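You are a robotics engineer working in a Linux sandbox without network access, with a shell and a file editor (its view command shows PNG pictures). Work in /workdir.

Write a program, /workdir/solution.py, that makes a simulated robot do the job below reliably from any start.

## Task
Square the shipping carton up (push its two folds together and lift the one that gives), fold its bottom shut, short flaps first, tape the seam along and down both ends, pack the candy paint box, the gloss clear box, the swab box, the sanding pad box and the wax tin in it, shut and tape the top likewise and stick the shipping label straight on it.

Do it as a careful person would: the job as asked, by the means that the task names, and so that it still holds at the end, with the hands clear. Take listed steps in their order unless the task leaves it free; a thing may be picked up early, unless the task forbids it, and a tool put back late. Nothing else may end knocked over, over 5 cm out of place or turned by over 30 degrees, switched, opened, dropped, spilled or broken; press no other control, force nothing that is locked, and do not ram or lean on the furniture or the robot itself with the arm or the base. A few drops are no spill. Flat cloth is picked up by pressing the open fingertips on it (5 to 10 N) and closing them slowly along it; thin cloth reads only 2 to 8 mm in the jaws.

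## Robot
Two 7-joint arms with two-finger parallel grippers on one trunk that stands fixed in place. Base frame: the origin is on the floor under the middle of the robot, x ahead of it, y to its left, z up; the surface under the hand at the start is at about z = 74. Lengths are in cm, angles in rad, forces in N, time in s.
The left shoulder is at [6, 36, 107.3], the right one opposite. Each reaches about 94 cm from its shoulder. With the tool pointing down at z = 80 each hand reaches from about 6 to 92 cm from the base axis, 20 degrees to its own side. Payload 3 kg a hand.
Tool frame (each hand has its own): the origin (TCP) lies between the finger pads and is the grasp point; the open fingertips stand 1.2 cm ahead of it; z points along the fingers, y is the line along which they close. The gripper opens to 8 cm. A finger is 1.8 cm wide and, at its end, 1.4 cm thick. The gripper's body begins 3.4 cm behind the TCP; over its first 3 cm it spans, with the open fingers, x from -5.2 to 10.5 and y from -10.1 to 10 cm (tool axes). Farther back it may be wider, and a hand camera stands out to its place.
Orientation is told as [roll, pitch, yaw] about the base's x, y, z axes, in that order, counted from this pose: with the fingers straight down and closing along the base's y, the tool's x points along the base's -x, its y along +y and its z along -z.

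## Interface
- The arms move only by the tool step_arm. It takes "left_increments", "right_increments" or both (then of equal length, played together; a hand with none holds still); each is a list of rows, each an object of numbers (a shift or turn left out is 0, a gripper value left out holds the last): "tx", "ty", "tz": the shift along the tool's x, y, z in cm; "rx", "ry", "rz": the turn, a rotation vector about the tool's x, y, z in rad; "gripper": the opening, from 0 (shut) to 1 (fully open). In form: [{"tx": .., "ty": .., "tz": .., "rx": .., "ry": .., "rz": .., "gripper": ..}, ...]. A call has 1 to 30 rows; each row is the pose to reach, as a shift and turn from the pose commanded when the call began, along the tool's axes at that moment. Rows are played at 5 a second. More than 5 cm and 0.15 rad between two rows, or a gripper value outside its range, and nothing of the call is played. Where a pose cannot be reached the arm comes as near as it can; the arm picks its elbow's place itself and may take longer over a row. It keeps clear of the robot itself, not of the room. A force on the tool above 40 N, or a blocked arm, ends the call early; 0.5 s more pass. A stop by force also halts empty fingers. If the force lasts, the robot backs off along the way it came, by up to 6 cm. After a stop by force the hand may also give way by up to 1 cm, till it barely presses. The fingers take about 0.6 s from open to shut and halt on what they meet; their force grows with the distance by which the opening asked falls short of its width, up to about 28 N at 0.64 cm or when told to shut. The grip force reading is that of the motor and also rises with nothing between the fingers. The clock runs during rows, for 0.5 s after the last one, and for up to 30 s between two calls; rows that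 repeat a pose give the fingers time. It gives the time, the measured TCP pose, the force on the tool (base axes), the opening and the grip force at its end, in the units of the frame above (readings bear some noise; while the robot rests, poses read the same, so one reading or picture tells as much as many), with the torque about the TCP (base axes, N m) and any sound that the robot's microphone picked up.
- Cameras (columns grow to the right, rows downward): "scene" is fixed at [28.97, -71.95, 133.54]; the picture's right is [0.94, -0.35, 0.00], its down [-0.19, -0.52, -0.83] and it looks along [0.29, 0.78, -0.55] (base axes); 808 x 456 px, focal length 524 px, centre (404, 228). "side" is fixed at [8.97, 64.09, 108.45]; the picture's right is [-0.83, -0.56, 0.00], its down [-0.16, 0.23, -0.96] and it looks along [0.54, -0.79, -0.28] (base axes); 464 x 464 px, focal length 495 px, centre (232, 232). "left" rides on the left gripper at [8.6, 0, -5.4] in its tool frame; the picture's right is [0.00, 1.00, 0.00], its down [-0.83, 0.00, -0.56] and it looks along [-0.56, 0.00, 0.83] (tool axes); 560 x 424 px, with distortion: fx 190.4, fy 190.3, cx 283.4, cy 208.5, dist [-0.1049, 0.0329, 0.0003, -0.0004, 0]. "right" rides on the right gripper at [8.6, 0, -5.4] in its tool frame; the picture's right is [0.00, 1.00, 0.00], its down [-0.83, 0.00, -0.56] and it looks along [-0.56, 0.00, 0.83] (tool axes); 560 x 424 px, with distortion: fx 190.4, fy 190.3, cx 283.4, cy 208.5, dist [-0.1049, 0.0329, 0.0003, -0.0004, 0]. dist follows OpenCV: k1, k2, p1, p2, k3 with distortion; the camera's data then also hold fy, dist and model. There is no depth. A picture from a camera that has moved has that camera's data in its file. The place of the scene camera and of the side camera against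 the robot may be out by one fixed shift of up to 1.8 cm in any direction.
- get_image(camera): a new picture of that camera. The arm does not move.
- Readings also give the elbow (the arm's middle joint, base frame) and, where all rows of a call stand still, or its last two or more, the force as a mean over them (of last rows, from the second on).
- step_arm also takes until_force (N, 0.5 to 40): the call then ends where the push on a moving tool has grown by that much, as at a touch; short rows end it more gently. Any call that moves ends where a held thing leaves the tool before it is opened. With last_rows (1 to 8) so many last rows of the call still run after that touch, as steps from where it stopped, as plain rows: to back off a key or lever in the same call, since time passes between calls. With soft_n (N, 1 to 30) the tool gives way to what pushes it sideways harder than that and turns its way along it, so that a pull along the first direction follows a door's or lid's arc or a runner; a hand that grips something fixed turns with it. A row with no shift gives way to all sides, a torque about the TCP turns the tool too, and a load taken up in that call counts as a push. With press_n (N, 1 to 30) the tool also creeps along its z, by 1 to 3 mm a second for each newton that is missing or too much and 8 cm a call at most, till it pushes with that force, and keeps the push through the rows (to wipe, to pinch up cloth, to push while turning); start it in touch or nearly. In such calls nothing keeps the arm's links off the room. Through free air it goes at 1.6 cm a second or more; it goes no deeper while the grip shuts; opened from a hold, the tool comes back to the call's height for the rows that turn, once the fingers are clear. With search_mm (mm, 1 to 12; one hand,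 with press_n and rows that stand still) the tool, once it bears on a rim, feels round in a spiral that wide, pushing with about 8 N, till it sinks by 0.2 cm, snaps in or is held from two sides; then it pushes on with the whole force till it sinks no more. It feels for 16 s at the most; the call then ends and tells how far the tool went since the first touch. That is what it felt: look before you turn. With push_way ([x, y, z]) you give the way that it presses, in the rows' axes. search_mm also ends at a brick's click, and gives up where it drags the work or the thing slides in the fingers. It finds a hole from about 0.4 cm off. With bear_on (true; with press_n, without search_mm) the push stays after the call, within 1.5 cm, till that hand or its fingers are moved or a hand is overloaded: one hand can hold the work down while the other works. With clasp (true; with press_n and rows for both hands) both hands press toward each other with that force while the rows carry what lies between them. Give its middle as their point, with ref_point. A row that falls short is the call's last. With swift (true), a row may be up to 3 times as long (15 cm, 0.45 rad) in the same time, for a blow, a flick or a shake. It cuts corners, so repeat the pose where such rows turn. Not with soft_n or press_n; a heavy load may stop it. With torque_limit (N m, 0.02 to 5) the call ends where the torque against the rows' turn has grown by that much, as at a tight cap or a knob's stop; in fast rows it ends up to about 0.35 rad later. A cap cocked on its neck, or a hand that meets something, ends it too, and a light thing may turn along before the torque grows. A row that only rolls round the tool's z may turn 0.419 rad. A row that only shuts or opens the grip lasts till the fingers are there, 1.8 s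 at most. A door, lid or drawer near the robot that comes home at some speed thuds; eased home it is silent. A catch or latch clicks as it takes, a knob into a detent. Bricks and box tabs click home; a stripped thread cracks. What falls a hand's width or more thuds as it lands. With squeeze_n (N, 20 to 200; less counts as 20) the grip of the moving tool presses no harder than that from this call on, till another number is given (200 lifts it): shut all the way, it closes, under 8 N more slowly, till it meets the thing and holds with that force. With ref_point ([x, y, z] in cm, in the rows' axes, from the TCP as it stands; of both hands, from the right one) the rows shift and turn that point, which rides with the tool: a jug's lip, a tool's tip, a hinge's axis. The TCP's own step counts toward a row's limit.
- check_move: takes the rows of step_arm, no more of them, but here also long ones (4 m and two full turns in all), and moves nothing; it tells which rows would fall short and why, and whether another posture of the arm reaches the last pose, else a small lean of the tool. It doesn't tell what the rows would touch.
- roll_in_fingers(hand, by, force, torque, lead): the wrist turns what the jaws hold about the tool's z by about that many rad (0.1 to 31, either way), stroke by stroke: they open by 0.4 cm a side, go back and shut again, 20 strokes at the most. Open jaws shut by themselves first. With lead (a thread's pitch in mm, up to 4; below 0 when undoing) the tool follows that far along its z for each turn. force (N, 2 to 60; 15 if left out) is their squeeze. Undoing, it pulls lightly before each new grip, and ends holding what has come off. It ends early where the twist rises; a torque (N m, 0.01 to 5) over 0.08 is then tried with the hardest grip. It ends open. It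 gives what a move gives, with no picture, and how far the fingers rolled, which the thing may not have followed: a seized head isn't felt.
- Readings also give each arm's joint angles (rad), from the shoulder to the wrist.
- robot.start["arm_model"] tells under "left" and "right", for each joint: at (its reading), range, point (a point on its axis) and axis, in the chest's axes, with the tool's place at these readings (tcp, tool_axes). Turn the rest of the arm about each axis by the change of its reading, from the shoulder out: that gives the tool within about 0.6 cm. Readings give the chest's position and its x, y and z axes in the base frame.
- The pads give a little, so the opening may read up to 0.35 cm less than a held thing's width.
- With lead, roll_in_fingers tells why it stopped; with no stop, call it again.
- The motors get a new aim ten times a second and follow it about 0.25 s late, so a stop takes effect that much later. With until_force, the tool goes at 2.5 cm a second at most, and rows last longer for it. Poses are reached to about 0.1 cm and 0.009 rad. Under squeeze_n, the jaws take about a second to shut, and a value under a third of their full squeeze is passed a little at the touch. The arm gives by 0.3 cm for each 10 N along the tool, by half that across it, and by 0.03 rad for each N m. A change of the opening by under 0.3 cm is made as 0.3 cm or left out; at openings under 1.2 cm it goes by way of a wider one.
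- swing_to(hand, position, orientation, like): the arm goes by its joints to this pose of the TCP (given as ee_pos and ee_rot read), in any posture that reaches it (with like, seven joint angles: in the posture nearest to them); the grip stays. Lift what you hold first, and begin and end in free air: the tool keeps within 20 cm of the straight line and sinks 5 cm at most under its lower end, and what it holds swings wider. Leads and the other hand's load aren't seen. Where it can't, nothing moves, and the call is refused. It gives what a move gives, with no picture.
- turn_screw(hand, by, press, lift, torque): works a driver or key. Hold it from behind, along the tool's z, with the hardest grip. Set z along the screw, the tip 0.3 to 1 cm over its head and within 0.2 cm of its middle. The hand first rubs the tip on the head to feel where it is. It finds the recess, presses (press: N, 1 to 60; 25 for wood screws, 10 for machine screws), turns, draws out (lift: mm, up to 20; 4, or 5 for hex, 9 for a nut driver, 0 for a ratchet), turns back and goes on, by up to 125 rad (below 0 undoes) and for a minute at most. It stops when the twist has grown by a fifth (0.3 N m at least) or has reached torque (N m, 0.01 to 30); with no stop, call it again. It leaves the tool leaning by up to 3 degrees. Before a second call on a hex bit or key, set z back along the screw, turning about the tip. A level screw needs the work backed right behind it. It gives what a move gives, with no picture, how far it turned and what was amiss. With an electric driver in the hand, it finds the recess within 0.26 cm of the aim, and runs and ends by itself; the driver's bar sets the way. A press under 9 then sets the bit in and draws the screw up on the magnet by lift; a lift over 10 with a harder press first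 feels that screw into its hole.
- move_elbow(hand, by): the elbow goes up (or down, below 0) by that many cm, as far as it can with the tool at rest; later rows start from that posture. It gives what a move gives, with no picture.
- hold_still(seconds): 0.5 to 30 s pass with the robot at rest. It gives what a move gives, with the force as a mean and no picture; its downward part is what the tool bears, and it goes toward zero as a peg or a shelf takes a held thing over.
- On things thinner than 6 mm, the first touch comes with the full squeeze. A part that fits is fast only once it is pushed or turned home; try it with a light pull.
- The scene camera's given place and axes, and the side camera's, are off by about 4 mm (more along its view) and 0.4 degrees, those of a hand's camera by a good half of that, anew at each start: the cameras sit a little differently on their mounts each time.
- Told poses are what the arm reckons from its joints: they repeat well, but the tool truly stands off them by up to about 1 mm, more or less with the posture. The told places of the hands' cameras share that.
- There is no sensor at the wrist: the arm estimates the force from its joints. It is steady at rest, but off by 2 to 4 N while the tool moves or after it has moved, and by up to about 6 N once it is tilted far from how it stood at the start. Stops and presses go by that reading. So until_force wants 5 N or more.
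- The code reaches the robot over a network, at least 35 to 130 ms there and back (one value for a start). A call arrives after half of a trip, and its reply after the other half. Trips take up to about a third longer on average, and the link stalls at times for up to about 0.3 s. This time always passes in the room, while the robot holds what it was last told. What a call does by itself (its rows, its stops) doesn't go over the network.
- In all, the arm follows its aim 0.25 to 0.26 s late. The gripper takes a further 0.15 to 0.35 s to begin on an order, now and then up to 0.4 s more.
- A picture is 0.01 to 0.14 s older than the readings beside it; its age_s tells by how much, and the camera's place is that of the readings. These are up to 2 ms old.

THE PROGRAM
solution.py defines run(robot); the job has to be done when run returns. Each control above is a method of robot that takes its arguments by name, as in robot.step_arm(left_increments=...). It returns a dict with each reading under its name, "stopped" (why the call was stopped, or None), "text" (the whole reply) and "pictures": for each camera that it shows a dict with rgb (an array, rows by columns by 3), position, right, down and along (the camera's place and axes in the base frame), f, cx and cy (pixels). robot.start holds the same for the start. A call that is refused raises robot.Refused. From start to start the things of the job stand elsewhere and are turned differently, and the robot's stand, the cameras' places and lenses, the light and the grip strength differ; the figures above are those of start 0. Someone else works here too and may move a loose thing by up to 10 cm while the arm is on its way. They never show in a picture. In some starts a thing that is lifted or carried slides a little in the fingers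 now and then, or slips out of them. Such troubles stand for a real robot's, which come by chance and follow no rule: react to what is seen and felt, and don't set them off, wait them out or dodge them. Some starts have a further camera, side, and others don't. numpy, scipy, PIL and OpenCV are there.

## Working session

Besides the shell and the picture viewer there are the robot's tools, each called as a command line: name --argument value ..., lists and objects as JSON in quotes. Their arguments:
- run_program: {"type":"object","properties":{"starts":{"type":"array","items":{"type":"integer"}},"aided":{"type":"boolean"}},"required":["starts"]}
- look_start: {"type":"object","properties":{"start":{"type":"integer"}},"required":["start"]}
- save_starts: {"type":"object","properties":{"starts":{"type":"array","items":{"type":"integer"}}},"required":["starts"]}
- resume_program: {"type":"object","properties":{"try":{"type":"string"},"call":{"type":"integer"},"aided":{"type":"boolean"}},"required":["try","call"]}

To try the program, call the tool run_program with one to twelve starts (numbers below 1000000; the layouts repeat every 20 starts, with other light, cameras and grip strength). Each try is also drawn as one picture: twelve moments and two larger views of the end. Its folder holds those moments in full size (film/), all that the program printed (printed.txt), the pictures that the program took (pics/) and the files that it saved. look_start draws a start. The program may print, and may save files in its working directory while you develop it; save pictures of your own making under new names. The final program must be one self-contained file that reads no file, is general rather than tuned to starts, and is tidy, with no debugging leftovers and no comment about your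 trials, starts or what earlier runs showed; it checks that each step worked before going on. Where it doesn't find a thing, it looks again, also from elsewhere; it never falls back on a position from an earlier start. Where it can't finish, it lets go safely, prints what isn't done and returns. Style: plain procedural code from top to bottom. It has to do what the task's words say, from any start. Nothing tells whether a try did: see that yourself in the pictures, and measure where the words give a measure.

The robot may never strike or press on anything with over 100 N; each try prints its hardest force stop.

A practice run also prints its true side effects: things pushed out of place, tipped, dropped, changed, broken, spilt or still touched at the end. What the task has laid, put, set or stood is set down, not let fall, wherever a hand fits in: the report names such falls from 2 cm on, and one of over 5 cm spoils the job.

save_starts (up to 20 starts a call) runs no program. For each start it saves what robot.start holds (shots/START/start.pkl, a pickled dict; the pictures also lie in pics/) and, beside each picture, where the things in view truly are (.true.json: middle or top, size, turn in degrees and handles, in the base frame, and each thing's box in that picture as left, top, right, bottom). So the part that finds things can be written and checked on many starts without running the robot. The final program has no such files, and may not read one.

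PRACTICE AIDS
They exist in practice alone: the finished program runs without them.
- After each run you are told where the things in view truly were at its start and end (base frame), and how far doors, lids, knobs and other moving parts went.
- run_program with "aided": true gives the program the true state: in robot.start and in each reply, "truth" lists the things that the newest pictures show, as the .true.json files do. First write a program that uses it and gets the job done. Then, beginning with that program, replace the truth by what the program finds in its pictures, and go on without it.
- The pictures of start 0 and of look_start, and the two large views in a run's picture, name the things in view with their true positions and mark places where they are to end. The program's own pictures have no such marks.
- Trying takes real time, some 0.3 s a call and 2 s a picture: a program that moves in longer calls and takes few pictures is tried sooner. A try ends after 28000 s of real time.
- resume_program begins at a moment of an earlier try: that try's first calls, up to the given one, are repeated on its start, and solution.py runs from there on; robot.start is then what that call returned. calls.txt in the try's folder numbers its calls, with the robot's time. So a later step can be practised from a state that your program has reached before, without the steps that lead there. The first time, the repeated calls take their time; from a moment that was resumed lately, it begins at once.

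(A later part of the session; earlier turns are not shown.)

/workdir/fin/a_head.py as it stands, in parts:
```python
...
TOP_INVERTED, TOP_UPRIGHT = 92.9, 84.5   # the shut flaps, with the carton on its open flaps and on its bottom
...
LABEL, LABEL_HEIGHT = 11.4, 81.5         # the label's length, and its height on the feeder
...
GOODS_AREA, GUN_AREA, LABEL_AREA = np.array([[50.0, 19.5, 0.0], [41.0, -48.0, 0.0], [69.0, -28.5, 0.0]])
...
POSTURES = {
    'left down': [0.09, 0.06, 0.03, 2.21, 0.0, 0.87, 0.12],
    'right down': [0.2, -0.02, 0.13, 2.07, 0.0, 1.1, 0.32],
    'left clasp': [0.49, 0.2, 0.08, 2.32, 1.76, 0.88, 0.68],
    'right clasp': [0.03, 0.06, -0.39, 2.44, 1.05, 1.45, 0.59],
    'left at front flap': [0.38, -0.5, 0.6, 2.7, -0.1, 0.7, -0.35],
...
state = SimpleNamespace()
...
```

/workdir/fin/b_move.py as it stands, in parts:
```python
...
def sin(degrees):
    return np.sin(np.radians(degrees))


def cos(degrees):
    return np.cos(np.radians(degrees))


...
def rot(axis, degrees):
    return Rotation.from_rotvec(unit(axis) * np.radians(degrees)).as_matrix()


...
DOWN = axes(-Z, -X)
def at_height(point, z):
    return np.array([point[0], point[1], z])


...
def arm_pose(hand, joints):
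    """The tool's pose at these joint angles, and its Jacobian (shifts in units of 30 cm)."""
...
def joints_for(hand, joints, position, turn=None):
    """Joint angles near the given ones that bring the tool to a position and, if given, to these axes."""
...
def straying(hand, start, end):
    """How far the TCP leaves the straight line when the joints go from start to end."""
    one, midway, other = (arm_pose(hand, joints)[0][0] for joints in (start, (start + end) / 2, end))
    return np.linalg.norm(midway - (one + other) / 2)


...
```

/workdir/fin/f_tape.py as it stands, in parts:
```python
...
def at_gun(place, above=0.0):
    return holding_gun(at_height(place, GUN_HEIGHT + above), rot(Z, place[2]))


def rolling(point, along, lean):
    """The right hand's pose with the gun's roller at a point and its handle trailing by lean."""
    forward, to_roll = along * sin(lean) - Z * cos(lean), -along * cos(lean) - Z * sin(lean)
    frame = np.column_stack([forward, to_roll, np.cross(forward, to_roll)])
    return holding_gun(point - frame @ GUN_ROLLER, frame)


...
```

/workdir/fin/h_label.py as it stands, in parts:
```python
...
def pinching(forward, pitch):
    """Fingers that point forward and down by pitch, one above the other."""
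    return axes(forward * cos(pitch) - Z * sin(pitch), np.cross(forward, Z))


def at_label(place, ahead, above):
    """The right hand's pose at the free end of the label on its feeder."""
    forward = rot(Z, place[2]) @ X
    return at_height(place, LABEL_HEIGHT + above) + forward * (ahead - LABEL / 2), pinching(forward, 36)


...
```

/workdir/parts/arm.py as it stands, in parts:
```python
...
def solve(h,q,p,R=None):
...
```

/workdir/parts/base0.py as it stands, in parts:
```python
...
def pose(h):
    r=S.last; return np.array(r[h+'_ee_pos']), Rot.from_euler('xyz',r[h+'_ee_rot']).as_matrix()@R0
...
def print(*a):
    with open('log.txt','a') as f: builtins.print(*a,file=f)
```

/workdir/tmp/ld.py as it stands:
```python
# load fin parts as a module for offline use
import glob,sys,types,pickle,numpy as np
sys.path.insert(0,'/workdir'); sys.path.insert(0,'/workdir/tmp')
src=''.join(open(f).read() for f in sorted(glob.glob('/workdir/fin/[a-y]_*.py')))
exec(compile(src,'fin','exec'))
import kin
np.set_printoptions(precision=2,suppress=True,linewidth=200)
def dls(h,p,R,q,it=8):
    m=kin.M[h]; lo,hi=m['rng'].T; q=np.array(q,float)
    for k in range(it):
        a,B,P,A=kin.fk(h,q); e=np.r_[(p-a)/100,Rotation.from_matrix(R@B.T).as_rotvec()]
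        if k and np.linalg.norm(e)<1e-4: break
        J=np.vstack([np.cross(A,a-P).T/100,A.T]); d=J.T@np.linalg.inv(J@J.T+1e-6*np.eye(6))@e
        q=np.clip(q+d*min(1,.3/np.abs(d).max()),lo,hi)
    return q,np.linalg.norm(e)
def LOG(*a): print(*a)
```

```bash
cd /workdir; cat > tmp/k16.py <<'E'
__name__='x'
sys_argv=None
exec(open('/workdir/tmp/k9.py').read())
from scipy.optimize import minimize
park=np.array([-0.04,-0.35,-0.14,2.47,-0.06,1.02,-0.14]); view=np.array([0.22,-0.42,0.09,2.35,0.04,1.21,-0.91])
seed=[-2.2,0.75,1.55,2.72,-1.6,0.3,-2.5]
G=[joints_for('right',seed,*at_gun(p,h)) for p,h in ((GUN_AREA,16),(GUN_AREA,21),(np.array([38.5,-44.5,10]),14),(np.array([42,-50.,-10]),14))]
print(np.array(G))
def cost(w):
    c=0
    for a in [park]+G:
        pa,pw=arm_pose('right',a)[0][0],arm_pose('right',w)[0][0]
        for s in (.25,.5,.75):
            c+=np.sum((arm_pose('right',a+(w-a)*s)[0][0]-(pa+(pw-pa)*s))**2)*(3 if a is park else 1)
    return c+np.sum((pw-[52,-46,106])**2*[.5,.5,3])
best=min((minimize(cost,np.array(w0,float),method='Powell',options=dict(maxiter=6)) for w0 in ([-1.9,.1,1.7,2.2,-.3,1,-1.5],[-1.2,0,1.0,2.2,-.5,.8,-1.5])),key=lambda r:r.fun)
w=best.x; print(w,best.fun)
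for a in (park,view,G[0]):
  for s in np.linspace(0,1,5):
    q=a+(w-a)*s; p,R=arm_pose('right',q)[0]; print('  ',q,p.round(0),'z',R[:,2].round(1))
E
time python3 tmp/k16.py
```

```text
[[-2.31  0.71  1.66  2.77 -1.61  0.34 -2.39]
 [-2.49  0.78  1.91  2.81 -1.3   0.43 -2.62]
 [-2.3   0.73  1.61  2.85 -1.7   0.29 -2.46]
 [-2.21  0.68  1.55  2.7  -1.78  0.37 -2.09]]
[-2.03 -0.14  1.86  2.5   0.15 -0.21 -1.15] 152.01341166258155
   [-0.04 -0.35 -0.14  2.47 -0.06  1.02 -0.14] [ 48. -44. 106.] z [-0. -0. -1.]
   [-0.54 -0.3   0.36  2.48 -0.01  0.71 -0.39] [ 54. -45. 106.] z [ 0.2 -0.1 -1. ]
   [-1.04 -0.24  0.86  2.48  0.04  0.4  -0.64] [ 58. -47. 104.] z [ 0.4 -0.2 -0.9]
   [-1.54 -0.19  1.36  2.49  0.1   0.1  -0.89] [ 61. -48. 103.] z [ 0.5 -0.2 -0.8]
   [-2.03 -0.14  1.86  2.5   0.15 -0.21 -1.15] [ 64. -48. 104.] z [ 0.7 -0.2 -0.7]
   [ 0.22 -0.42  0.09  2.35  0.04  1.21 -0.91] [ 46. -23. 113.] z [ 0.  0. -1.]
   [-0.34 -0.35  0.53  2.39  0.07  0.85 -0.97] [ 54. -27. 110.] z [ 0.2 -0.1 -1. ]
   [-0.91 -0.28  0.97  2.42  0.09  0.5  -1.03] [ 60. -34. 106.] z [ 0.4 -0.1 -0.9]
   [-1.47 -0.21  1.42  2.46  0.12  0.14 -1.09] [ 63. -41. 103.] z [ 0.5 -0.2 -0.8]
   [-2.03 -0.14  1.86  2.5   0.15 -0.21 -1.15] [ 64. -48. 104.] z [ 0.7 -0.2 -0.7]
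   [-2.31  0.71  1.66  2.77 -1.61  0.34 -2.39] [ 46. -48.  94.] z [ 0.5 -0.  -0.9]
   [-2.24  0.5   1.71  2.7  -1.17  0.2  -2.08] [ 50. -48.  96.] z [ 0.5  0.  -0.9]
   [-2.17  0.29  1.76  2.64 -0.73  0.06 -1.77] [ 55. -48.  98.] z [ 0.5 -0.  -0.8]
   [-2.1   0.08  1.81  2.57 -0.29 -0.07 -1.46] [ 60. -49. 101.] z [ 0.6 -0.1 -0.8]
   [-2.03 -0.14  1.86  2.5   0.15 -0.21 -1.15] [ 64. -48. 104.] z [ 0.7 -0.2 -0.7]
real	0m5.373s
user	0m5.376s
sys	0m0.098s
```

```bash
cd /workdir; cat > tmp/k17.py <<'E'
__name__='x'
exec(open('/workdir/tmp/k9.py').read())
import time
def plan(tag,hand,start,pose,seed,rise,show=False,lam=1.0,it=25):
    origin=arm_pose(hand,start)[0][0]; low,high=np.transpose(state.arms[hand]['range'])
    end=joints_for(hand,seed,*pose); t=time.time()
    hops=1+int(np.abs(end-start).max()/.6)
    stops=np.linspace(start,end,hops+1)
    line=[origin+(pose[0]-origin)*k/hops+Z*rise*sin(180*k/hops) for k in range(hops+1)]
    for _ in range(it):
        for k in range(1,hops):
            mid=(stops[k-1]+stops[k+1])/2
            (tcp,_),J=arm_pose(hand,mid); J=J[:3]
            stops[k]=np.clip(mid+J.T@np.linalg.solve(J@J.T+lam*np.eye(3),(line[k]-tcp)/30),low+.25,high-.25)
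    st=max(straying(hand,*p) for p in zip(stops,stops[1:]))
    P=np.array([arm_pose(hand,q)[0][0] for q in stops])
    print(f'{tag:14s}',hops,'stray %.1f'%st,'step %.2f'%np.abs(np.diff(stops,axis=0)).max(),'off %.1f'%np.linalg.norm(P-line,axis=1).max(),'sink %.1f'%(np.array(line)-P)[:,2].max(),'t %.2f'%(time.time()-t))
    if show:
      for q in stops:
        p,R=arm_pose(hand,q)[0]; print('  ',q,p.round(0),'z',R[:,2].round(1))
    return end
park=np.array([-0.04,-0.35,-0.14,2.47,-0.06,1.02,-0.14]); view=np.array([0.22,-0.42,0.09,2.35,0.04,1.21,-0.91])
PK=(np.array([48.,-44,106]),DOWN); VW=arm_pose('right',view)[0]
POSTURES['right at gun']=[-2.2,0.75,1.55,2.72,-1.6,0.3,-2.5]
place=np.array([51,-10,10.]); middle,(across,along,_)=at_height(place,92.9),rot(Z,10).T
gun=lambda way,height,lean: rolling(middle + along * way + Z * height, along, lean)
end=at_height(place, TOP_UPRIGHT) + along * 3.3 - across * 4.3
for lam in (1,.3):
  k=dict(lam=lam)
  g=plan('view>gun','right',view,at_gun(GUN_AREA,16),POSTURES['right at gun'],8,True,**k)
  plan('gun>park','right',g,PK,POSTURES['right down'],8,**k)
  g=joints_for('right',g,*at_gun(GUN_AREA,12))
  t=plan('gun>tape','right',g,gun(-18,-3,42),POSTURES['right taping high'],7,lam==.3,**k)
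  plan('tape>gun','right',joints_for('right',[-1.91,1.3,1.85,2.62,-1.9,.65,1.05],*gun(-19,6,0)),at_gun(GUN_AREA,14),POSTURES['right at gun'],8,**k)
  l=plan('label','right',park,at_label(LABEL_AREA,-8,10),POSTURES['right at label'],5,**k)
  l=plan('labelling','right',l,(end + (LABEL - 1) * (Z * sin(50) - along * cos(50)) + Z * 5, pinching(along, 40)),POSTURES['right labelling'],0,**k)
  plan('lab>view','right',l,VW,view,3,**k)
E
python3 tmp/k17.py
```

```text
view>gun       5 stray 2.9 step 0.66 off 12.4 sink 11.0 t 0.03
   [ 0.22 -0.42  0.09  2.35  0.04  1.21 -0.91] [ 46. -23. 113.] z [ 0.  0. -1.]
   [-0.16 -0.48  0.48  2.39 -0.27  1.2  -1.21] [ 47. -28. 113.] z [ 0.1 -0.4 -0.9]
   [-0.57 -0.48  0.87  2.43 -0.58  1.15 -1.5 ] [ 49. -33. 111.] z [ 0.1 -0.8 -0.6]
   [-1.04 -0.31  1.24  2.48 -0.9   1.01 -1.8 ] [ 52. -40. 102.] z [ 0.1 -0.8 -0.5]
   [-1.65  0.14  1.55  2.56 -1.24  0.69 -2.1 ] [ 52. -44.  91.] z [ 0.2 -0.5 -0.8]
   [-2.31  0.71  1.66  2.77 -1.61  0.34 -2.39] [ 46. -48.  94.] z [ 0.5 -0.  -0.9]
gun>park       4 stray 3.4 step 0.67 off 12.6 sink 11.6 t 0.02
gun>tape       6 stray 0.2 step 0.56 off 1.3 sink 0.8 t 0.04
tape>gun       6 stray 0.3 step 0.55 off 2.1 sink 1.1 t 0.04
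label          5 stray 0.6 step 0.56 off 1.9 sink 0.8 t 0.03
labelling      7 stray 0.4 step 0.55 off 3.7 sink 3.0 t 0.05
lab>view       3 stray 4.6 step 0.90 off 12.4 sink 11.9 t 0.02
view>gun       5 stray 4.7 step 0.78 off 9.5 sink 8.6 t 0.04
   [ 0.22 -0.42  0.09  2.35  0.04  1.21 -0.91] [ 46. -23. 113.] z [ 0.  0. -1.]
   [-0.16 -0.49  0.49  2.37 -0.26  1.26 -1.21] [ 46. -28. 114.] z [ 0.1 -0.4 -0.9]
   [-0.54 -0.52  0.89  2.42 -0.56  1.3  -1.5 ] [ 47. -33. 113.] z [ 0.1 -0.8 -0.6]
   [-0.96 -0.46  1.29  2.48 -0.86  1.28 -1.8 ] [ 48. -38. 107.] z [ 0.1 -1.  -0.3]
   [-1.56 -0.06  1.67  2.56 -1.19  0.97 -2.1 ] [ 50. -43.  94.] z [ 0.1 -0.8 -0.6]
   [-2.31  0.71  1.66  2.77 -1.61  0.34 -2.39] [ 46. -48.  94.] z [ 0.5 -0.  -0.9]
gun>park       4 stray 5.2 step 0.86 off 10.4 sink 9.6 t 0.03
gun>tape       6 stray 0.2 step 0.56 off 0.6 sink 0.4 t 0.05
   [-2.12  0.68  1.44  2.71 -1.87  0.28 -2.17] [ 46. -48.  90.] z [ 0.5  0.  -0.9]
   [-2.18  0.78  1.48  2.69 -1.88  0.14 -1.61] [ 48. -47.  95.] z [ 0.7  0.1 -0.7]
   [-2.19  0.88  1.5   2.66 -1.88  0.03 -1.05] [ 50. -46.  99.] z [ 0.8  0.2 -0.6]
   [-2.14  0.95  1.48  2.61 -1.88 -0.04 -0.49] [ 51. -45. 102.] z [ 0.8  0.3 -0.5]
   [-2.06  1.01  1.44  2.57 -1.87 -0.09  0.08] [ 53. -44. 103.] z [ 0.8  0.4 -0.4]
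   [-1.97  1.06  1.38  2.52 -1.87 -0.11  0.64] [ 54. -43. 103.] z [ 0.8  0.4 -0.4]
   [-1.87  1.11  1.32  2.46 -1.86 -0.13  1.2 ] [ 56. -43. 101.] z [ 0.8  0.5 -0.4]
tape>gun       6 stray 0.4 step 0.55 off 1.0 sink 0.5 t 0.04
label          5 stray 0.5 step 0.56 off 0.7 sink 0.4 t 0.03
labelling      7 stray 0.6 step 0.55 off 2.1 sink 1.7 t 0.05
lab>view       3 stray 4.8 step 1.09 off 9.1 sink 8.4 t 0.01
```

```bash
cd /workdir && ls && ls fin && wc -l fin/*.py && cat mk2.sh && cat fin/a_head.py
```

```text
__pycache__
calls.sh
crop.sh
fin
fin_old
kin.py
last.sh
lg.sh
logs.sh
mk.sh
mk2.sh
mont.py
parts
pics
pk.py
py
runs
shots
show.sh
solution.py
start0
sum.py
tmp
vis.py
a_head.py
b_move.py
c_look.py
c_seek.py
d_square.py
dev.py
e_flaps.py
f_tape.py
g_pack.py
h_label.py
i_run.py
t1.py
t2.py
tc.py
   68 fin/a_head.py
  230 fin/b_move.py
  166 fin/c_look.py
   75 fin/c_seek.py
  245 fin/d_square.py
   82 fin/dev.py
   64 fin/e_flaps.py
  166 fin/f_tape.py
   75 fin/g_pack.py
   67 fin/h_label.py
   38 fin/i_run.py
   23 fin/t1.py
    1 fin/t2.py
   12 fin/tc.py
 1312 total
#!/bin/bash
# dev build: fin parts + dev helpers + test main
cd /workdir; cat fin/[a-y]_*.py parts/am.py fin/dev.py $(for f in "$@"; do echo fin/$f.py; done) > solution.py; python3 -m py_compile solution.py
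"""Set up a shipping carton, pack it, tape it shut and label it, with two arms.

Lengths are in cm and angles in degrees. A pose is (position, axes), the axes being the columns of a matrix.
A place is (x, y, yaw). On the carton, across is away from the robot and along follows the seam to the left.
"""
from types import SimpleNamespace

import cv2
import numpy as np
from scipy.spatial.transform import Rotation

X, Y, Z = np.eye(3)
HANDS = ('left', 'right')
TABLE = 74.0
TIP = 1.2                    # fingertips ahead of the TCP
FINGER = 0.9                 # half the width of a finger
CAMERA = 8.6                 # the hand camera's place along the tool's x

LONG, SHORT, WALL, FLAP, CARD = 24.0, 17.0, 10.1, 8.6, 0.35
HINGE_LONG, HINGE_SHORT = 12.15, 8.65    # from the carton's middle to the middle planes of its walls
TOP_INVERTED, TOP_UPRIGHT = 92.9, 84.5   # the shut flaps, with the carton on its open flaps and on its bottom

# The tape gun, from the middle of its handle: forward, towards the roll, and along the roll's axis.
GUN_GRIP, GUN_ROLLER = np.array([5.0, 0.0, 0.8]), np.array([23.4, -3.45, 0.0])
GUN_HEIGHT, GUN_WIDTH = 76.9, 2.2        # the lying gun's handle
TAPE_SHOWS = 0.08                        # the least contrast of tape on card
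LABEL, LABEL_HEIGHT = 11.4, 81.5         # the label's length, and its height on the feeder

# The goods in the order of packing. They form a narrow stack that the short flaps can swing past.
# stowed: along, across and height above the carton's floor, then the hand's place across and its lean.
BOARD, FLOOR = 74.8, 74.7
GOODS = [SimpleNamespace(name=name, colour=colour, size=size, stowed=stowed) for name, colour, size, stowed in (
    ('candy paint box', 'red', (10.4, 4.0, 3.8), (2.5, 2.9, -0.25, 2.9, 5)),
    ('gloss clear box', 'blue', (10.4, 4.0, 3.8), (-2.5, -2.2, -0.25, -3.45, -5)),
    ('swab box', 'green', (8.0, 4.5, 2.2), (0.3, 4.0, 3.7, 3.0, 0)),
    ('sanding pad box', 'yellow', (7.4, 5.2, 3.0), (-0.3, -4.1, 3.75, -3.0, 0)),
    ('wax tin', 'grey', (5.2, 5.2, 2.6), (0.3, 3.0, 5.95, 3.0, 0)))]

# Where there is room for both hands: for the flat carton, and for folding, packing and taping.
FLAT_SPOT, STATION = np.array([44.5, -15.0, 0.0]), np.array([51.0, -10.0, 10.0])

# The parts of the bench that are searched for the goods, the tape gun and the label.
GOODS_AREA, GUN_AREA, LABEL_AREA = np.array([[50.0, 19.5, 0.0], [41.0, -48.0, 0.0], [69.0, -28.5, 0.0]])

# Arm postures (joint angles) from which the moves that follow stay within the joints' ranges.
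POSTURES = {
    'left down': [0.09, 0.06, 0.03, 2.21, 0.0, 0.87, 0.12],
    'right down': [0.2, -0.02, 0.13, 2.07, 0.0, 1.1, 0.32],
    'left clasp': [0.49, 0.2, 0.08, 2.32, 1.76, 0.88, 0.68],
    'right clasp': [0.03, 0.06, -0.39, 2.44, 1.05, 1.45, 0.59],
    'left at front flap': [0.38, -0.5, 0.6, 2.7, -0.1, 0.7, -0.35],
    'right at back flap': [-0.3, 0.74, 0.75, 1.2, -0.4, 1.72, -1.35],
    'left on flaps': [0.47, -0.03, 0.2, 2.18, 0.38, 0.7, -0.89],
    'left over gun': [0.06, 0.61, 0.59, 1.63, 0.0, 1.32, -2.35],
    'right at gun': [-2.08, 0.62, 1.4, 2.68, -2.1, 0.15, -1.92],
    'right taping high': [-1.89, 1.2, 1.35, 2.5, -1.95, 0.0, 1.25],
    'right taping low': [-1.74, 1.31, 1.18, 2.37, -2.36, -0.05, 1.56],
    'right at label': [-0.56, 0.08, 0.71, 2.51, -2.75, 0.4, 1.25],
    'right labelling': [-1.37, 1.3, 1.51, 2.53, -0.7, 0.7, -2.64],
}

state = SimpleNamespace()


class Trouble(Exception):
    """A step that did not work."""
```

```bash
cd /workdir && cat fin/b_move.py
```

```text
# ---------------------------------------------------------------- geometry

def sin(degrees):
    return np.sin(np.radians(degrees))


def cos(degrees):
    return np.cos(np.radians(degrees))


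def unit(vector):
    return np.asarray(vector, float) / np.linalg.norm(vector)


def rot(axis, degrees):
    return Rotation.from_rotvec(unit(axis) * np.radians(degrees)).as_matrix()


def axes(z, x):
    """Tool axes with the fingers along z and the camera towards x."""
    z = unit(z)
    x = unit(x - z * (x @ z))
    return np.column_stack([x, np.cross(z, x), z])


DOWN = axes(-Z, -X)


def at_height(point, z):
    return np.array([point[0], point[1], z])


def shifted(pose, by):
    return pose[0] + by, pose[1]


def raised(poses, by):
    return {hand: shifted(pose, Z * by) for hand, pose in poses.items()}


def tip_at(point, turn, edge=0):
    """The pose that puts the fingertips (edge: -1 or 1 for their edges along the tool's x) at a point."""
    return point - turn @ [edge * FINGER, 0, TIP], turn


def between(start, end, share):
    twist = Rotation.from_matrix(start[1].T @ end[1]).as_rotvec()
    return start[0] + (end[0] - start[0]) * share, start[1] @ Rotation.from_rotvec(twist * share).as_matrix()


def apart(one, other):
    """The distance (cm) and the turn (rad) between two poses."""
    return np.linalg.norm(other[0] - one[0]), Rotation.from_matrix(one[1].T @ other[1]).magnitude()


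# ---------------------------------------------------------------- moving the arms

def measured(hand):
    turn = Rotation.from_euler('xyz', state.last[hand + '_ee_rot']).as_matrix()
    return np.array(state.last[hand + '_ee_pos']), turn @ DOWN


def force(hand):
    return np.array(state.last[hand + '_wrist_force'])


def opening(hand):
    return state.last[hand + '_gripper_width']


def take_reply(reply):
    state.last = reply
    LOG_HEARD(reply)


def rows_through(waypoints, step, turn):
    """Fill a list of {hand: pose} with poses in between, so that no row is longer than step and turn."""
    rows, now = [], dict(state.aim)
    for goal in waypoints:
        gaps = [apart(now[hand], pose) for hand, pose in goal.items()]
        count = max(1, int(np.ceil(max(max(far / step, twist / turn) for far, twist in gaps) - 1e-6)))
        rows += [{hand: between(now[hand], pose, k / count) for hand, pose in goal.items()}
                 for k in range(1, count + 1)]
        now.update(goal)
    return rows


def follow(waypoints, grip=None, step=4.0, turn=0.14, may_stop=False, **options):
    """Move one hand or both through waypoints, with the fingers opened to grip (cm). True if they got there."""
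    rows = rows_through(waypoints, step, turn)
    for first in range(0, len(rows), 30):
        part, increments = rows[first:first + 30], {}
        for hand in part[0]:
            origin, frame = state.aim[hand]
            increments[hand + '_increments'] = []
            for row in part:
                values = [*frame.T @ (row[hand][0] - origin), *Rotation.from_matrix(frame.T @ row[hand][1]).as_rotvec()]
                increment = dict(zip(('tx', 'ty', 'tz', 'rx', 'ry', 'rz'), map(float, values)))
                if grip is not None:
                    increment['gripper'] = float(min(1.0, grip / 8))
                increments[hand + '_increments'].append(increment)
        take_reply(state.robot.step_arm(**increments, **options))
        state.aim.update(part[-1])
        stop = state.last['stopped']
        if stop or 'out of reach' in state.last['text']:
            LOG('!!', stop, [line[:230] for line in state.last['text'].split('\n') if 'out of reach' in line])
            state.aim.update({hand: measured(hand) for hand in part[0]})
            if not stop and all(np.less(apart(state.aim[hand], pose), (1.5, 0.1)).all() for hand, pose in part[-1].items()):
                continue
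            if may_stop:
                return False
            raise Trouble('a move ended early: ' + (stop or 'out of reach'))
    return True


def move(hand, pose, **options):
    return follow([{hand: pose}], **options)


def shift(hand, by, **options):
    return move(hand, shifted(state.aim[hand], by), **options)


def shift_both(left, right, **options):
    return follow([{'left': shifted(state.aim['left'], left), 'right': shifted(state.aim['right'], right)}], **options)


def move_exactly(hand, pose, **options):
    """Move through free air, then take out what earlier touches have left between aim and pose."""
    move(hand, pose, **options)
    state.aim[hand] = measured(hand)
    move(hand, pose)


def set_grip(hand, width):
    follow([{hand: state.aim[hand]}] * 7, grip=width, may_stop=True)


def wait(seconds):
    take_reply(state.robot.hold_still(seconds=seconds))


def arm_pose(hand, joints):
    """The tool's pose at these joint angles, and its Jacobian (shifts in units of 30 cm)."""
    model = state.arms[hand]
    turn, offset, points, hinges = np.eye(3), np.zeros(3), [], []
    for point, axis, angle in zip(np.array(model['point']), np.array(model['axis']), joints - model['at']):
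        points.append(turn @ point + offset)
        hinges.append(turn @ axis)
        joint = rot(axis, np.degrees(angle))
        offset, turn = offset + turn @ (point - joint @ point), turn @ joint
    tcp = turn @ model['tcp'] + offset
    jacobian = np.vstack([np.cross(hinges, tcp - np.array(points)).T / 30, np.transpose(hinges)])
    tool = Rotation.from_matrix(turn @ np.transpose(model['tool_axes'])).as_matrix()
    return (tcp + state.last['chest position'], tool), jacobian


def joints_for(hand, joints, position, turn=None):
    """Joint angles near the given ones that bring the tool to a position and, if given, to these axes."""
    low, high = np.transpose(state.arms[hand]['range'])
    joints, margin = np.array(joints, float), 0.25 if turn is None else 0.08
    for _ in range(40):
        (tcp, tool), jacobian = arm_pose(hand, joints)
        error = (position - tcp) / 30
        if turn is not None:
            error = np.r_[error, Rotation.from_matrix(turn @ tool.T).as_rotvec()]
        jacobian = jacobian[:len(error)]
        change = jacobian.T @ np.linalg.solve(jacobian @ jacobian.T + 2e-3 * np.eye(len(error)), error)
        largest = np.abs(change).max()
        joints = np.clip(joints + change * min(1, 0.3 / (largest + 1e-9)), low + margin, high - margin)
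        if largest < 1e-3:
            break
    return joints


def swing(hand, pose, joints):
    """Go by the joints to a pose. Where the arm finds no way, go a part of the way so and the rest in a line."""
    now = np.array(state.last[hand + '_joint angles'])
    for share in 1, 0.9, 0.8, 0.65, 0.5, 0.3:
        like = now + (joints - now) * share
        position, turn = pose if share == 1 else arm_pose(hand, like)[0]
        orientation = Rotation.from_matrix(turn @ DOWN.T).as_euler('xyz')
        try:
            take_reply(state.robot.swing_to(hand=hand, position=position.tolist(), orientation=orientation.tolist(),
                                            like=like.tolist()))
        except state.robot.Refused:
            LOG('!! refused', hand, share, like)
            continue
        state.aim[hand] = measured(hand)
        if state.last['stopped']:
            raise Trouble('a swing ended early: ' + state.last['stopped'])
        if share == 1:
            return
        break
    move(hand, pose)


def straying(hand, start, end):
    """How far the TCP leaves the straight line when the joints go from start to end."""
    one, midway, other = (arm_pose(hand, joints)[0][0] for joints in (start, (start + end) / 2, end))
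    return np.linalg.norm(midway - (one + other) / 2)


def travel(hand, pose, posture, rise=0.0, roll=0.0):
    """Go by the joints to a pose in a named posture (its last joint turned on by roll), on an arc rise high."""
    start, origin = np.array(state.last[hand + '_joint angles']), measured(hand)[0]
    end = joints_for(hand, np.array(POSTURES[f'{hand} {posture}']) + np.radians(roll) * np.eye(7)[6], *pose)
    for hops in range(1 + int(np.abs(end - start).max() / 0.8), 12):
        stops = [joints_for(hand, start + (end - start) * share,
                            origin + (pose[0] - origin) * share + Z * rise * sin(180 * share))
                 for share in np.arange(1, hops) / hops]
        if max(straying(hand, *pair) for pair in zip([start] + stops, stops + [end])) < 3:
            break
    for joints in stops:
        swing(hand, arm_pose(hand, joints)[0], joints)
    swing(hand, pose, end)


def park(hand, rise=4.0):
    """Bring a hand to its own side, fingers down, clear of the work."""
    travel(hand, (np.array([48.0, 36.0 if hand == 'left' else -44.0, 106.0]), DOWN), 'down', rise)


def back_off(hand):
    """Draw a hand back from whatever it touches, and raise it."""
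    state.aim[hand] = measured(hand)
    shift(hand, -state.aim[hand][1][:, 2] * 2, step=1, may_stop=True)
    shift(hand, Z * max(2.0, 104 - state.aim[hand][0][2]), step=2, may_stop=True)
```

```bash
cd /workdir && cat fin/c_look.py fin/c_seek.py
```

```text
# ---------------------------------------------------------------- matching outlines in the hand cameras' pictures

def ramp(values, low, high):
    return np.clip((values - low) / (high - low), 0, 1)


# How much a pixel is of a colour, from the logarithms of red / green, blue / green and its brightness.
COLOURS = {
    'card': lambda r, b, light: ramp(r - b, 0.17, 0.33) * ramp(r, 0.0, 0.08),
    'red': lambda r, b, light: ramp(r + b, 0.12, 0.4) * ramp(r, 0.1, 0.25),
    'blue': lambda r, b, light: ramp(b - r, 0.15, 0.45) * ramp(b, 0.0, 0.1),
    'green': lambda r, b, light: ramp(-r, 0.0, 0.38) * ramp(-b, -0.05, 0.05),
    'yellow': lambda r, b, light: ramp(-b - 1.5 * np.abs(r - 0.08), 0.25, 0.5),
    'grey': lambda r, b, light: ramp(np.hypot(r, b), 0.2, 0.1),
    'white': lambda r, b, light: ramp(np.hypot(r, b), 0.2, 0.12) * ramp(light, -0.2, 0.25),
}


def log_colours(picture):
    return np.log(cv2.GaussianBlur(picture['rgb'].astype(np.float32), (0, 0), 0.7) + 4)


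def grey_of(picture):
    """The colour that a camera gives the grey body of its own hand."""
    return np.median(log_colours(picture)[380:420, 100:460], axis=(0, 1))


def view_from(picture, grey, width):
    """A picture's true colours, the part that the hand (open by width) leaves free, and the camera's pose."""
    red, green, blue = np.moveaxis(log_colours(picture) - grey, 2, 0)
    rows, columns = np.indices(red.shape)
    free = (rows > 3) & (rows < np.where(np.abs(columns - picture['cx']) < 9 * width - 6, 352, 256))
    return SimpleNamespace(lens=picture, colours=(red - green, blue - green, (red + green + blue) / 3),
                           free=free.astype(np.float32), position=np.array(picture['position']),
                           frame=np.column_stack([picture['right'], picture['down'], picture['along']]))


def look(hand, width=None):
    picture = state.robot.get_image(camera=hand)['pictures'][hand]
    KEEP(hand, picture)
    return view_from(picture, state.grey[hand], width or opening(hand))


def on_screen(view, points):
    """Where points fall on the plane one unit in front of the camera."""
    local = (points - view.position) @ view.frame
    return local[..., :2] / np.maximum(local[..., 2:], 0.5)


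def sample(view, image, points):
    """An image's values where the camera sees these points (an array of n x m x 3), 0 outside it."""
    lens, flat = view.lens, on_screen(view, points)
    squared = (flat ** 2).sum(axis=-1, keepdims=True)
    bent = flat * (1 + lens['dist'][0] * squared + lens['dist'][1] * squared ** 2)
    pixels = np.clip(bent * [lens['f'], lens['fy']] + [lens['cx'], lens['cy']], -9, 9999)
    return cv2.remap(image, pixels.astype(np.float32), None, cv2.INTER_LINEAR)


def prism(outline, low, high):
    """The faces of an upright prism."""
    bottom, top = (np.array([[*corner, z] for corner in outline]) for z in (low, high))
    return [bottom, top] + [np.array([bottom[k - 1], bottom[k], top[k], top[k - 1]]) for k in range(len(outline))]


def block(half_x, half_y, low, high, y=0.0):
    return prism([(-half_x, y - half_y), (half_x, y - half_y), (half_x, y + half_y), (-half_x, y + half_y)], low, high)


def drum(radius, low, high, x=0.0, y=0.0):
    return prism([(x + radius * cos(angle), y + radius * sin(angle)) for angle in range(0, 360, 15)], low, high)


def placed(points, places):
    """Points (n x 3) turned and shifted to each of the places (x, y, yaw)."""
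    x, y, yaw = np.atleast_2d(places).T[..., None]
    u, v, w = points.T
    return np.stack([x + u * cos(yaw) - v * sin(yaw), y + u * sin(yaw) + v * cos(yaw), w + 0 * x], axis=-1)


def outline(view, faces, place, spacing):
    """Points on the outline of the faces as the camera sees them at a place, and the way outward from each."""
    eye = rot(Z, -place[2]) @ (view.position - [place[0], place[1], 0])
    edges = {tuple(sorted((tuple(face[k - 1]), tuple(face[k])))) for face in faces for k in range(len(face))}
    points, normals = [], []
    for start, end in np.array(sorted(edges)):
        count = int(np.ceil(np.linalg.norm(end - start) / spacing))
        points += [start + (end - start) * (k + 0.5) / count for k in range(count)] * 2
        normal = unit(np.cross(end - start, start - eye))
        normals += [normal] * count + [-normal] * count
    points, normals = np.array(points), np.array(normals)
    probes = on_screen(view, placed(points + normals * 0.01, place)[0])
    covered = np.zeros(len(points), bool)
    for face in faces:
        corners = on_screen(view, placed(face, place)[0])
        sides, spokes = np.roll(corners, -1, axis=0) - corners, probes[:, None] - corners
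        turns = sides[:, 0] * spokes[..., 1] - sides[:, 1] * spokes[..., 0]
        covered |= (turns > 0).all(axis=1) | (turns < 0).all(axis=1)
    return points[~covered], normals[~covered]


def contrast(view, image, points, normals, places, depth):
    """For each place, how many of the outline's points have the colour inside them and not outside."""
    total = []
    for some in np.array_split(places, 1 + len(places) // 2000):
        step = sum(sample(view, image, placed(points - normals * gap, some))
                   - sample(view, image, placed(points + normals * gap, some)) for gap in (depth / 2.5, depth)) / 2
        total.append((step * sample(view, view.free, placed(points, some))).sum(axis=1))
    return np.concatenate(total)


def match(views, colour, faces, guess, reach, turn, step=1.0):
    """The place (x, y, yaw), within reach and turn of a guess, where the faces' outline fits a colour's edges best,
    and the share of that outline which shows there."""
    images = [cv2.GaussianBlur(COLOURS[colour](*view.colours).astype(np.float32), (0, 0), 1.2) for view in views]
    radius = max(np.hypot(face[:, 0], face[:, 1]).max() for face in faces)
    place, shifts, turns = np.array(guess, float), int(reach / step), int(np.radians(turn) * radius / step)
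    while step > 0.03:
        grid = np.mgrid[-shifts:shifts + 1, -shifts:shifts + 1, -turns:turns + 1].reshape(3, -1).T
        places = place + grid * [step, step, np.degrees(step / radius)]
        outlines = [outline(view, faces, place, radius / 12) for view in views]
        score = sum(contrast(view, image, *edge, places, max(1.5 * step, 0.4))
                    for view, image, edge in zip(views, images, outlines))
        place, step, shifts, turns = places[score.argmax()], step / 2, 2, 2 if turn else 0
    count = sum(len(points) for points, _ in outlines)
    shown = sum(sample(view, view.free, placed(points, place)).sum() for view, (points, _) in zip(views, outlines))
    LOG_MATCH(colour, place - guess, score.max() / max(shown, 0.7 * count))
    return place, score.max() / max(shown, 0.7 * count)


# ---------------------------------------------------------------- the shapes of things

FLAT_SHAPE = block(13.75, 20.3, TABLE, TABLE + 0.7, y=-0.3)
GUN_HANDLE, GUN_HUB = block(6.9, GUN_WIDTH / 2, -1.5, 1.5), drum(3.6, 2.4, 2.5, x=12.6, y=2.56)


def lying_shape(angle, near=WALL / 2 + FLAP):
    """The carton on one long wall, its short walls raised by angle, reaching near towards the robot."""
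    lean = np.array([-cos(angle), sin(angle)]) * HINGE_SHORT
    middle = np.array([0, TABLE + CARD / 2 + lean[1]])
    corners = [middle + [side * (HINGE_LONG + CARD / 2), level * CARD / 2] + level * lean
               for side, level in ((-1, -1), (1, -1), (1, 1), (-1, 1))]
    return [face[:, [2, 0, 1]] for face in prism(corners, -near, WALL / 2 + FLAP)]


def standing_shape(top, short, long):
    """The standing carton with its upper short and long flaps folded inward by these angles."""
    faces = block(HINGE_SHORT + 0.15, HINGE_LONG + 0.15, TABLE, top - 0.2)
    for out, half, hinge, drop, angle in ((X, 11.9, HINGE_SHORT, 0.25, long), (Y, 8.2, HINGE_LONG, 0.55, short)):
        for side in (out, -out):
            root, wide = side * (hinge + 0.1) + Z * (top - drop), np.cross(Z, side) * half
            end = root + FLAP * (Z * cos(angle) - side * sin(angle))
            faces.append(np.array([root - wide, root + wide, end + wide, end - wide]))
    return faces


def good_shape(good, base):
    length, width, height = good.size
    if length == width:
        return drum(width / 2, base + height - 0.3, base + height)
    return block(length / 2, width / 2, base, base + height)


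def label_shape(height):
    return block(LABEL / 2, 3.8, height, height)[:1]


# ---------------------------------------------------------------- finding things

def near(place, other, distance, turn):
    return np.hypot(*(place - other)[:2]) < distance and abs(place[2] - other[2]) < turn


def view_pose(target, side, back, height):
    """Fingers down, with the camera back from the target towards side."""
    return at_height(at_height(target, 0) + side * (back - CAMERA), height), axes(-Z, side)


def look_from(hand, pose, posture='down', rise=3.0, roll=0.0):
    if np.greater(apart(state.aim[hand], pose), (0.5, 0.05)).any():
        travel(hand, pose, posture, rise, roll)
    if opening(hand) < 4:
        set_grip(hand, 6)
    return look(hand)


def find(name, views_of, colour, shapes, area, reach, turn, clear):
    """Search an area for a thing, if need be again from higher up and from either side.
    Gives its place, the key of the shape that fits it best, and the views."""
    for aside, higher in (0, 0), (0, 5), (7, 5), (-7, 5):
        views = views_of(area + Y * aside, higher)
        fits = {key: match(views, colour, faces, area, reach, turn) for key, faces in shapes.items()}
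        best = max(fits, key=lambda key: fits[key][1])
        LOG_FIT(name, best, fits)
        if fits[best][1] > clear:
            return fits[best][0], best, views
    raise Trouble(name + ' was not found')


def close_in(name, hand, hover, colour, faces, place, turn, grip):
    """Hover over a thing and look again, until it lies right where the hand is aimed."""
    for _ in range(4):
        move(hand, hover(place), grip=grip)
        aimed, (place, quality) = place, match([look(hand)], colour, faces, place, 12, turn)
        LOG_FIT(name, 'near', {'near': (place, quality)})
        if quality < 0.4:
            break
        if near(place, aimed, 1.5, 5):
            return place
    raise Trouble(name + ' was lost from sight')


def find_carton(shapes, area):
    """Look at the carton with both hands, from the left and from the right."""
    def views_of(target, higher):
        return [look_from(hand, view_pose(target, rot(Z, area[2]) @ unit([-0.6, side, 0]), 22, 113 + higher), roll=-50)
                for hand, side in zip(HANDS, (1, -1))]

    place, shape, views = find('the carton', views_of, 'card', shapes, area, 14, 35, 0.28)
    return place + state.bias, shape, views


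def check_carton(hands, faces, place):
    """Look from where the hands hover whether the carton is still at its place."""
    seen, quality = match([look(hand) for hand in hands], 'card', faces, place, 12, 20)
    LOG(' hover', seen - place, quality)
    if quality > 0.3 and not near(seen, place, 1.5, 4):
        raise Trouble('the carton has been moved')


def tape_along(views, place, top):
    """How much more amber than the card beside it the carton is along its seam and on both end walls."""
    middle, (across, along, _) = at_height(place, top), rot(Z, place[2]).T
    spots = [middle + along * way for way in np.linspace(-10, 10, 7)]
    spots += [middle + along * side * (HINGE_LONG + CARD / 2) - Z * 2.5 for side in (1, -1)]
    points = np.array(spots)[:, None] + across * np.array([-4.6, -4, 4, 4.6, -1, -0.4, 0.4, 1])[:, None]
    left, right = (sample(view, view.colours[0] - view.colours[1], points) for view in views)
    left, right = (amber[:, 4:].mean(axis=1) - amber[:, :4].mean(axis=1) for amber in (left, right))
    LOG('tape shows', left, right)
    return [*np.maximum(left, right)[:-2], left[-2], right[-1]]
```

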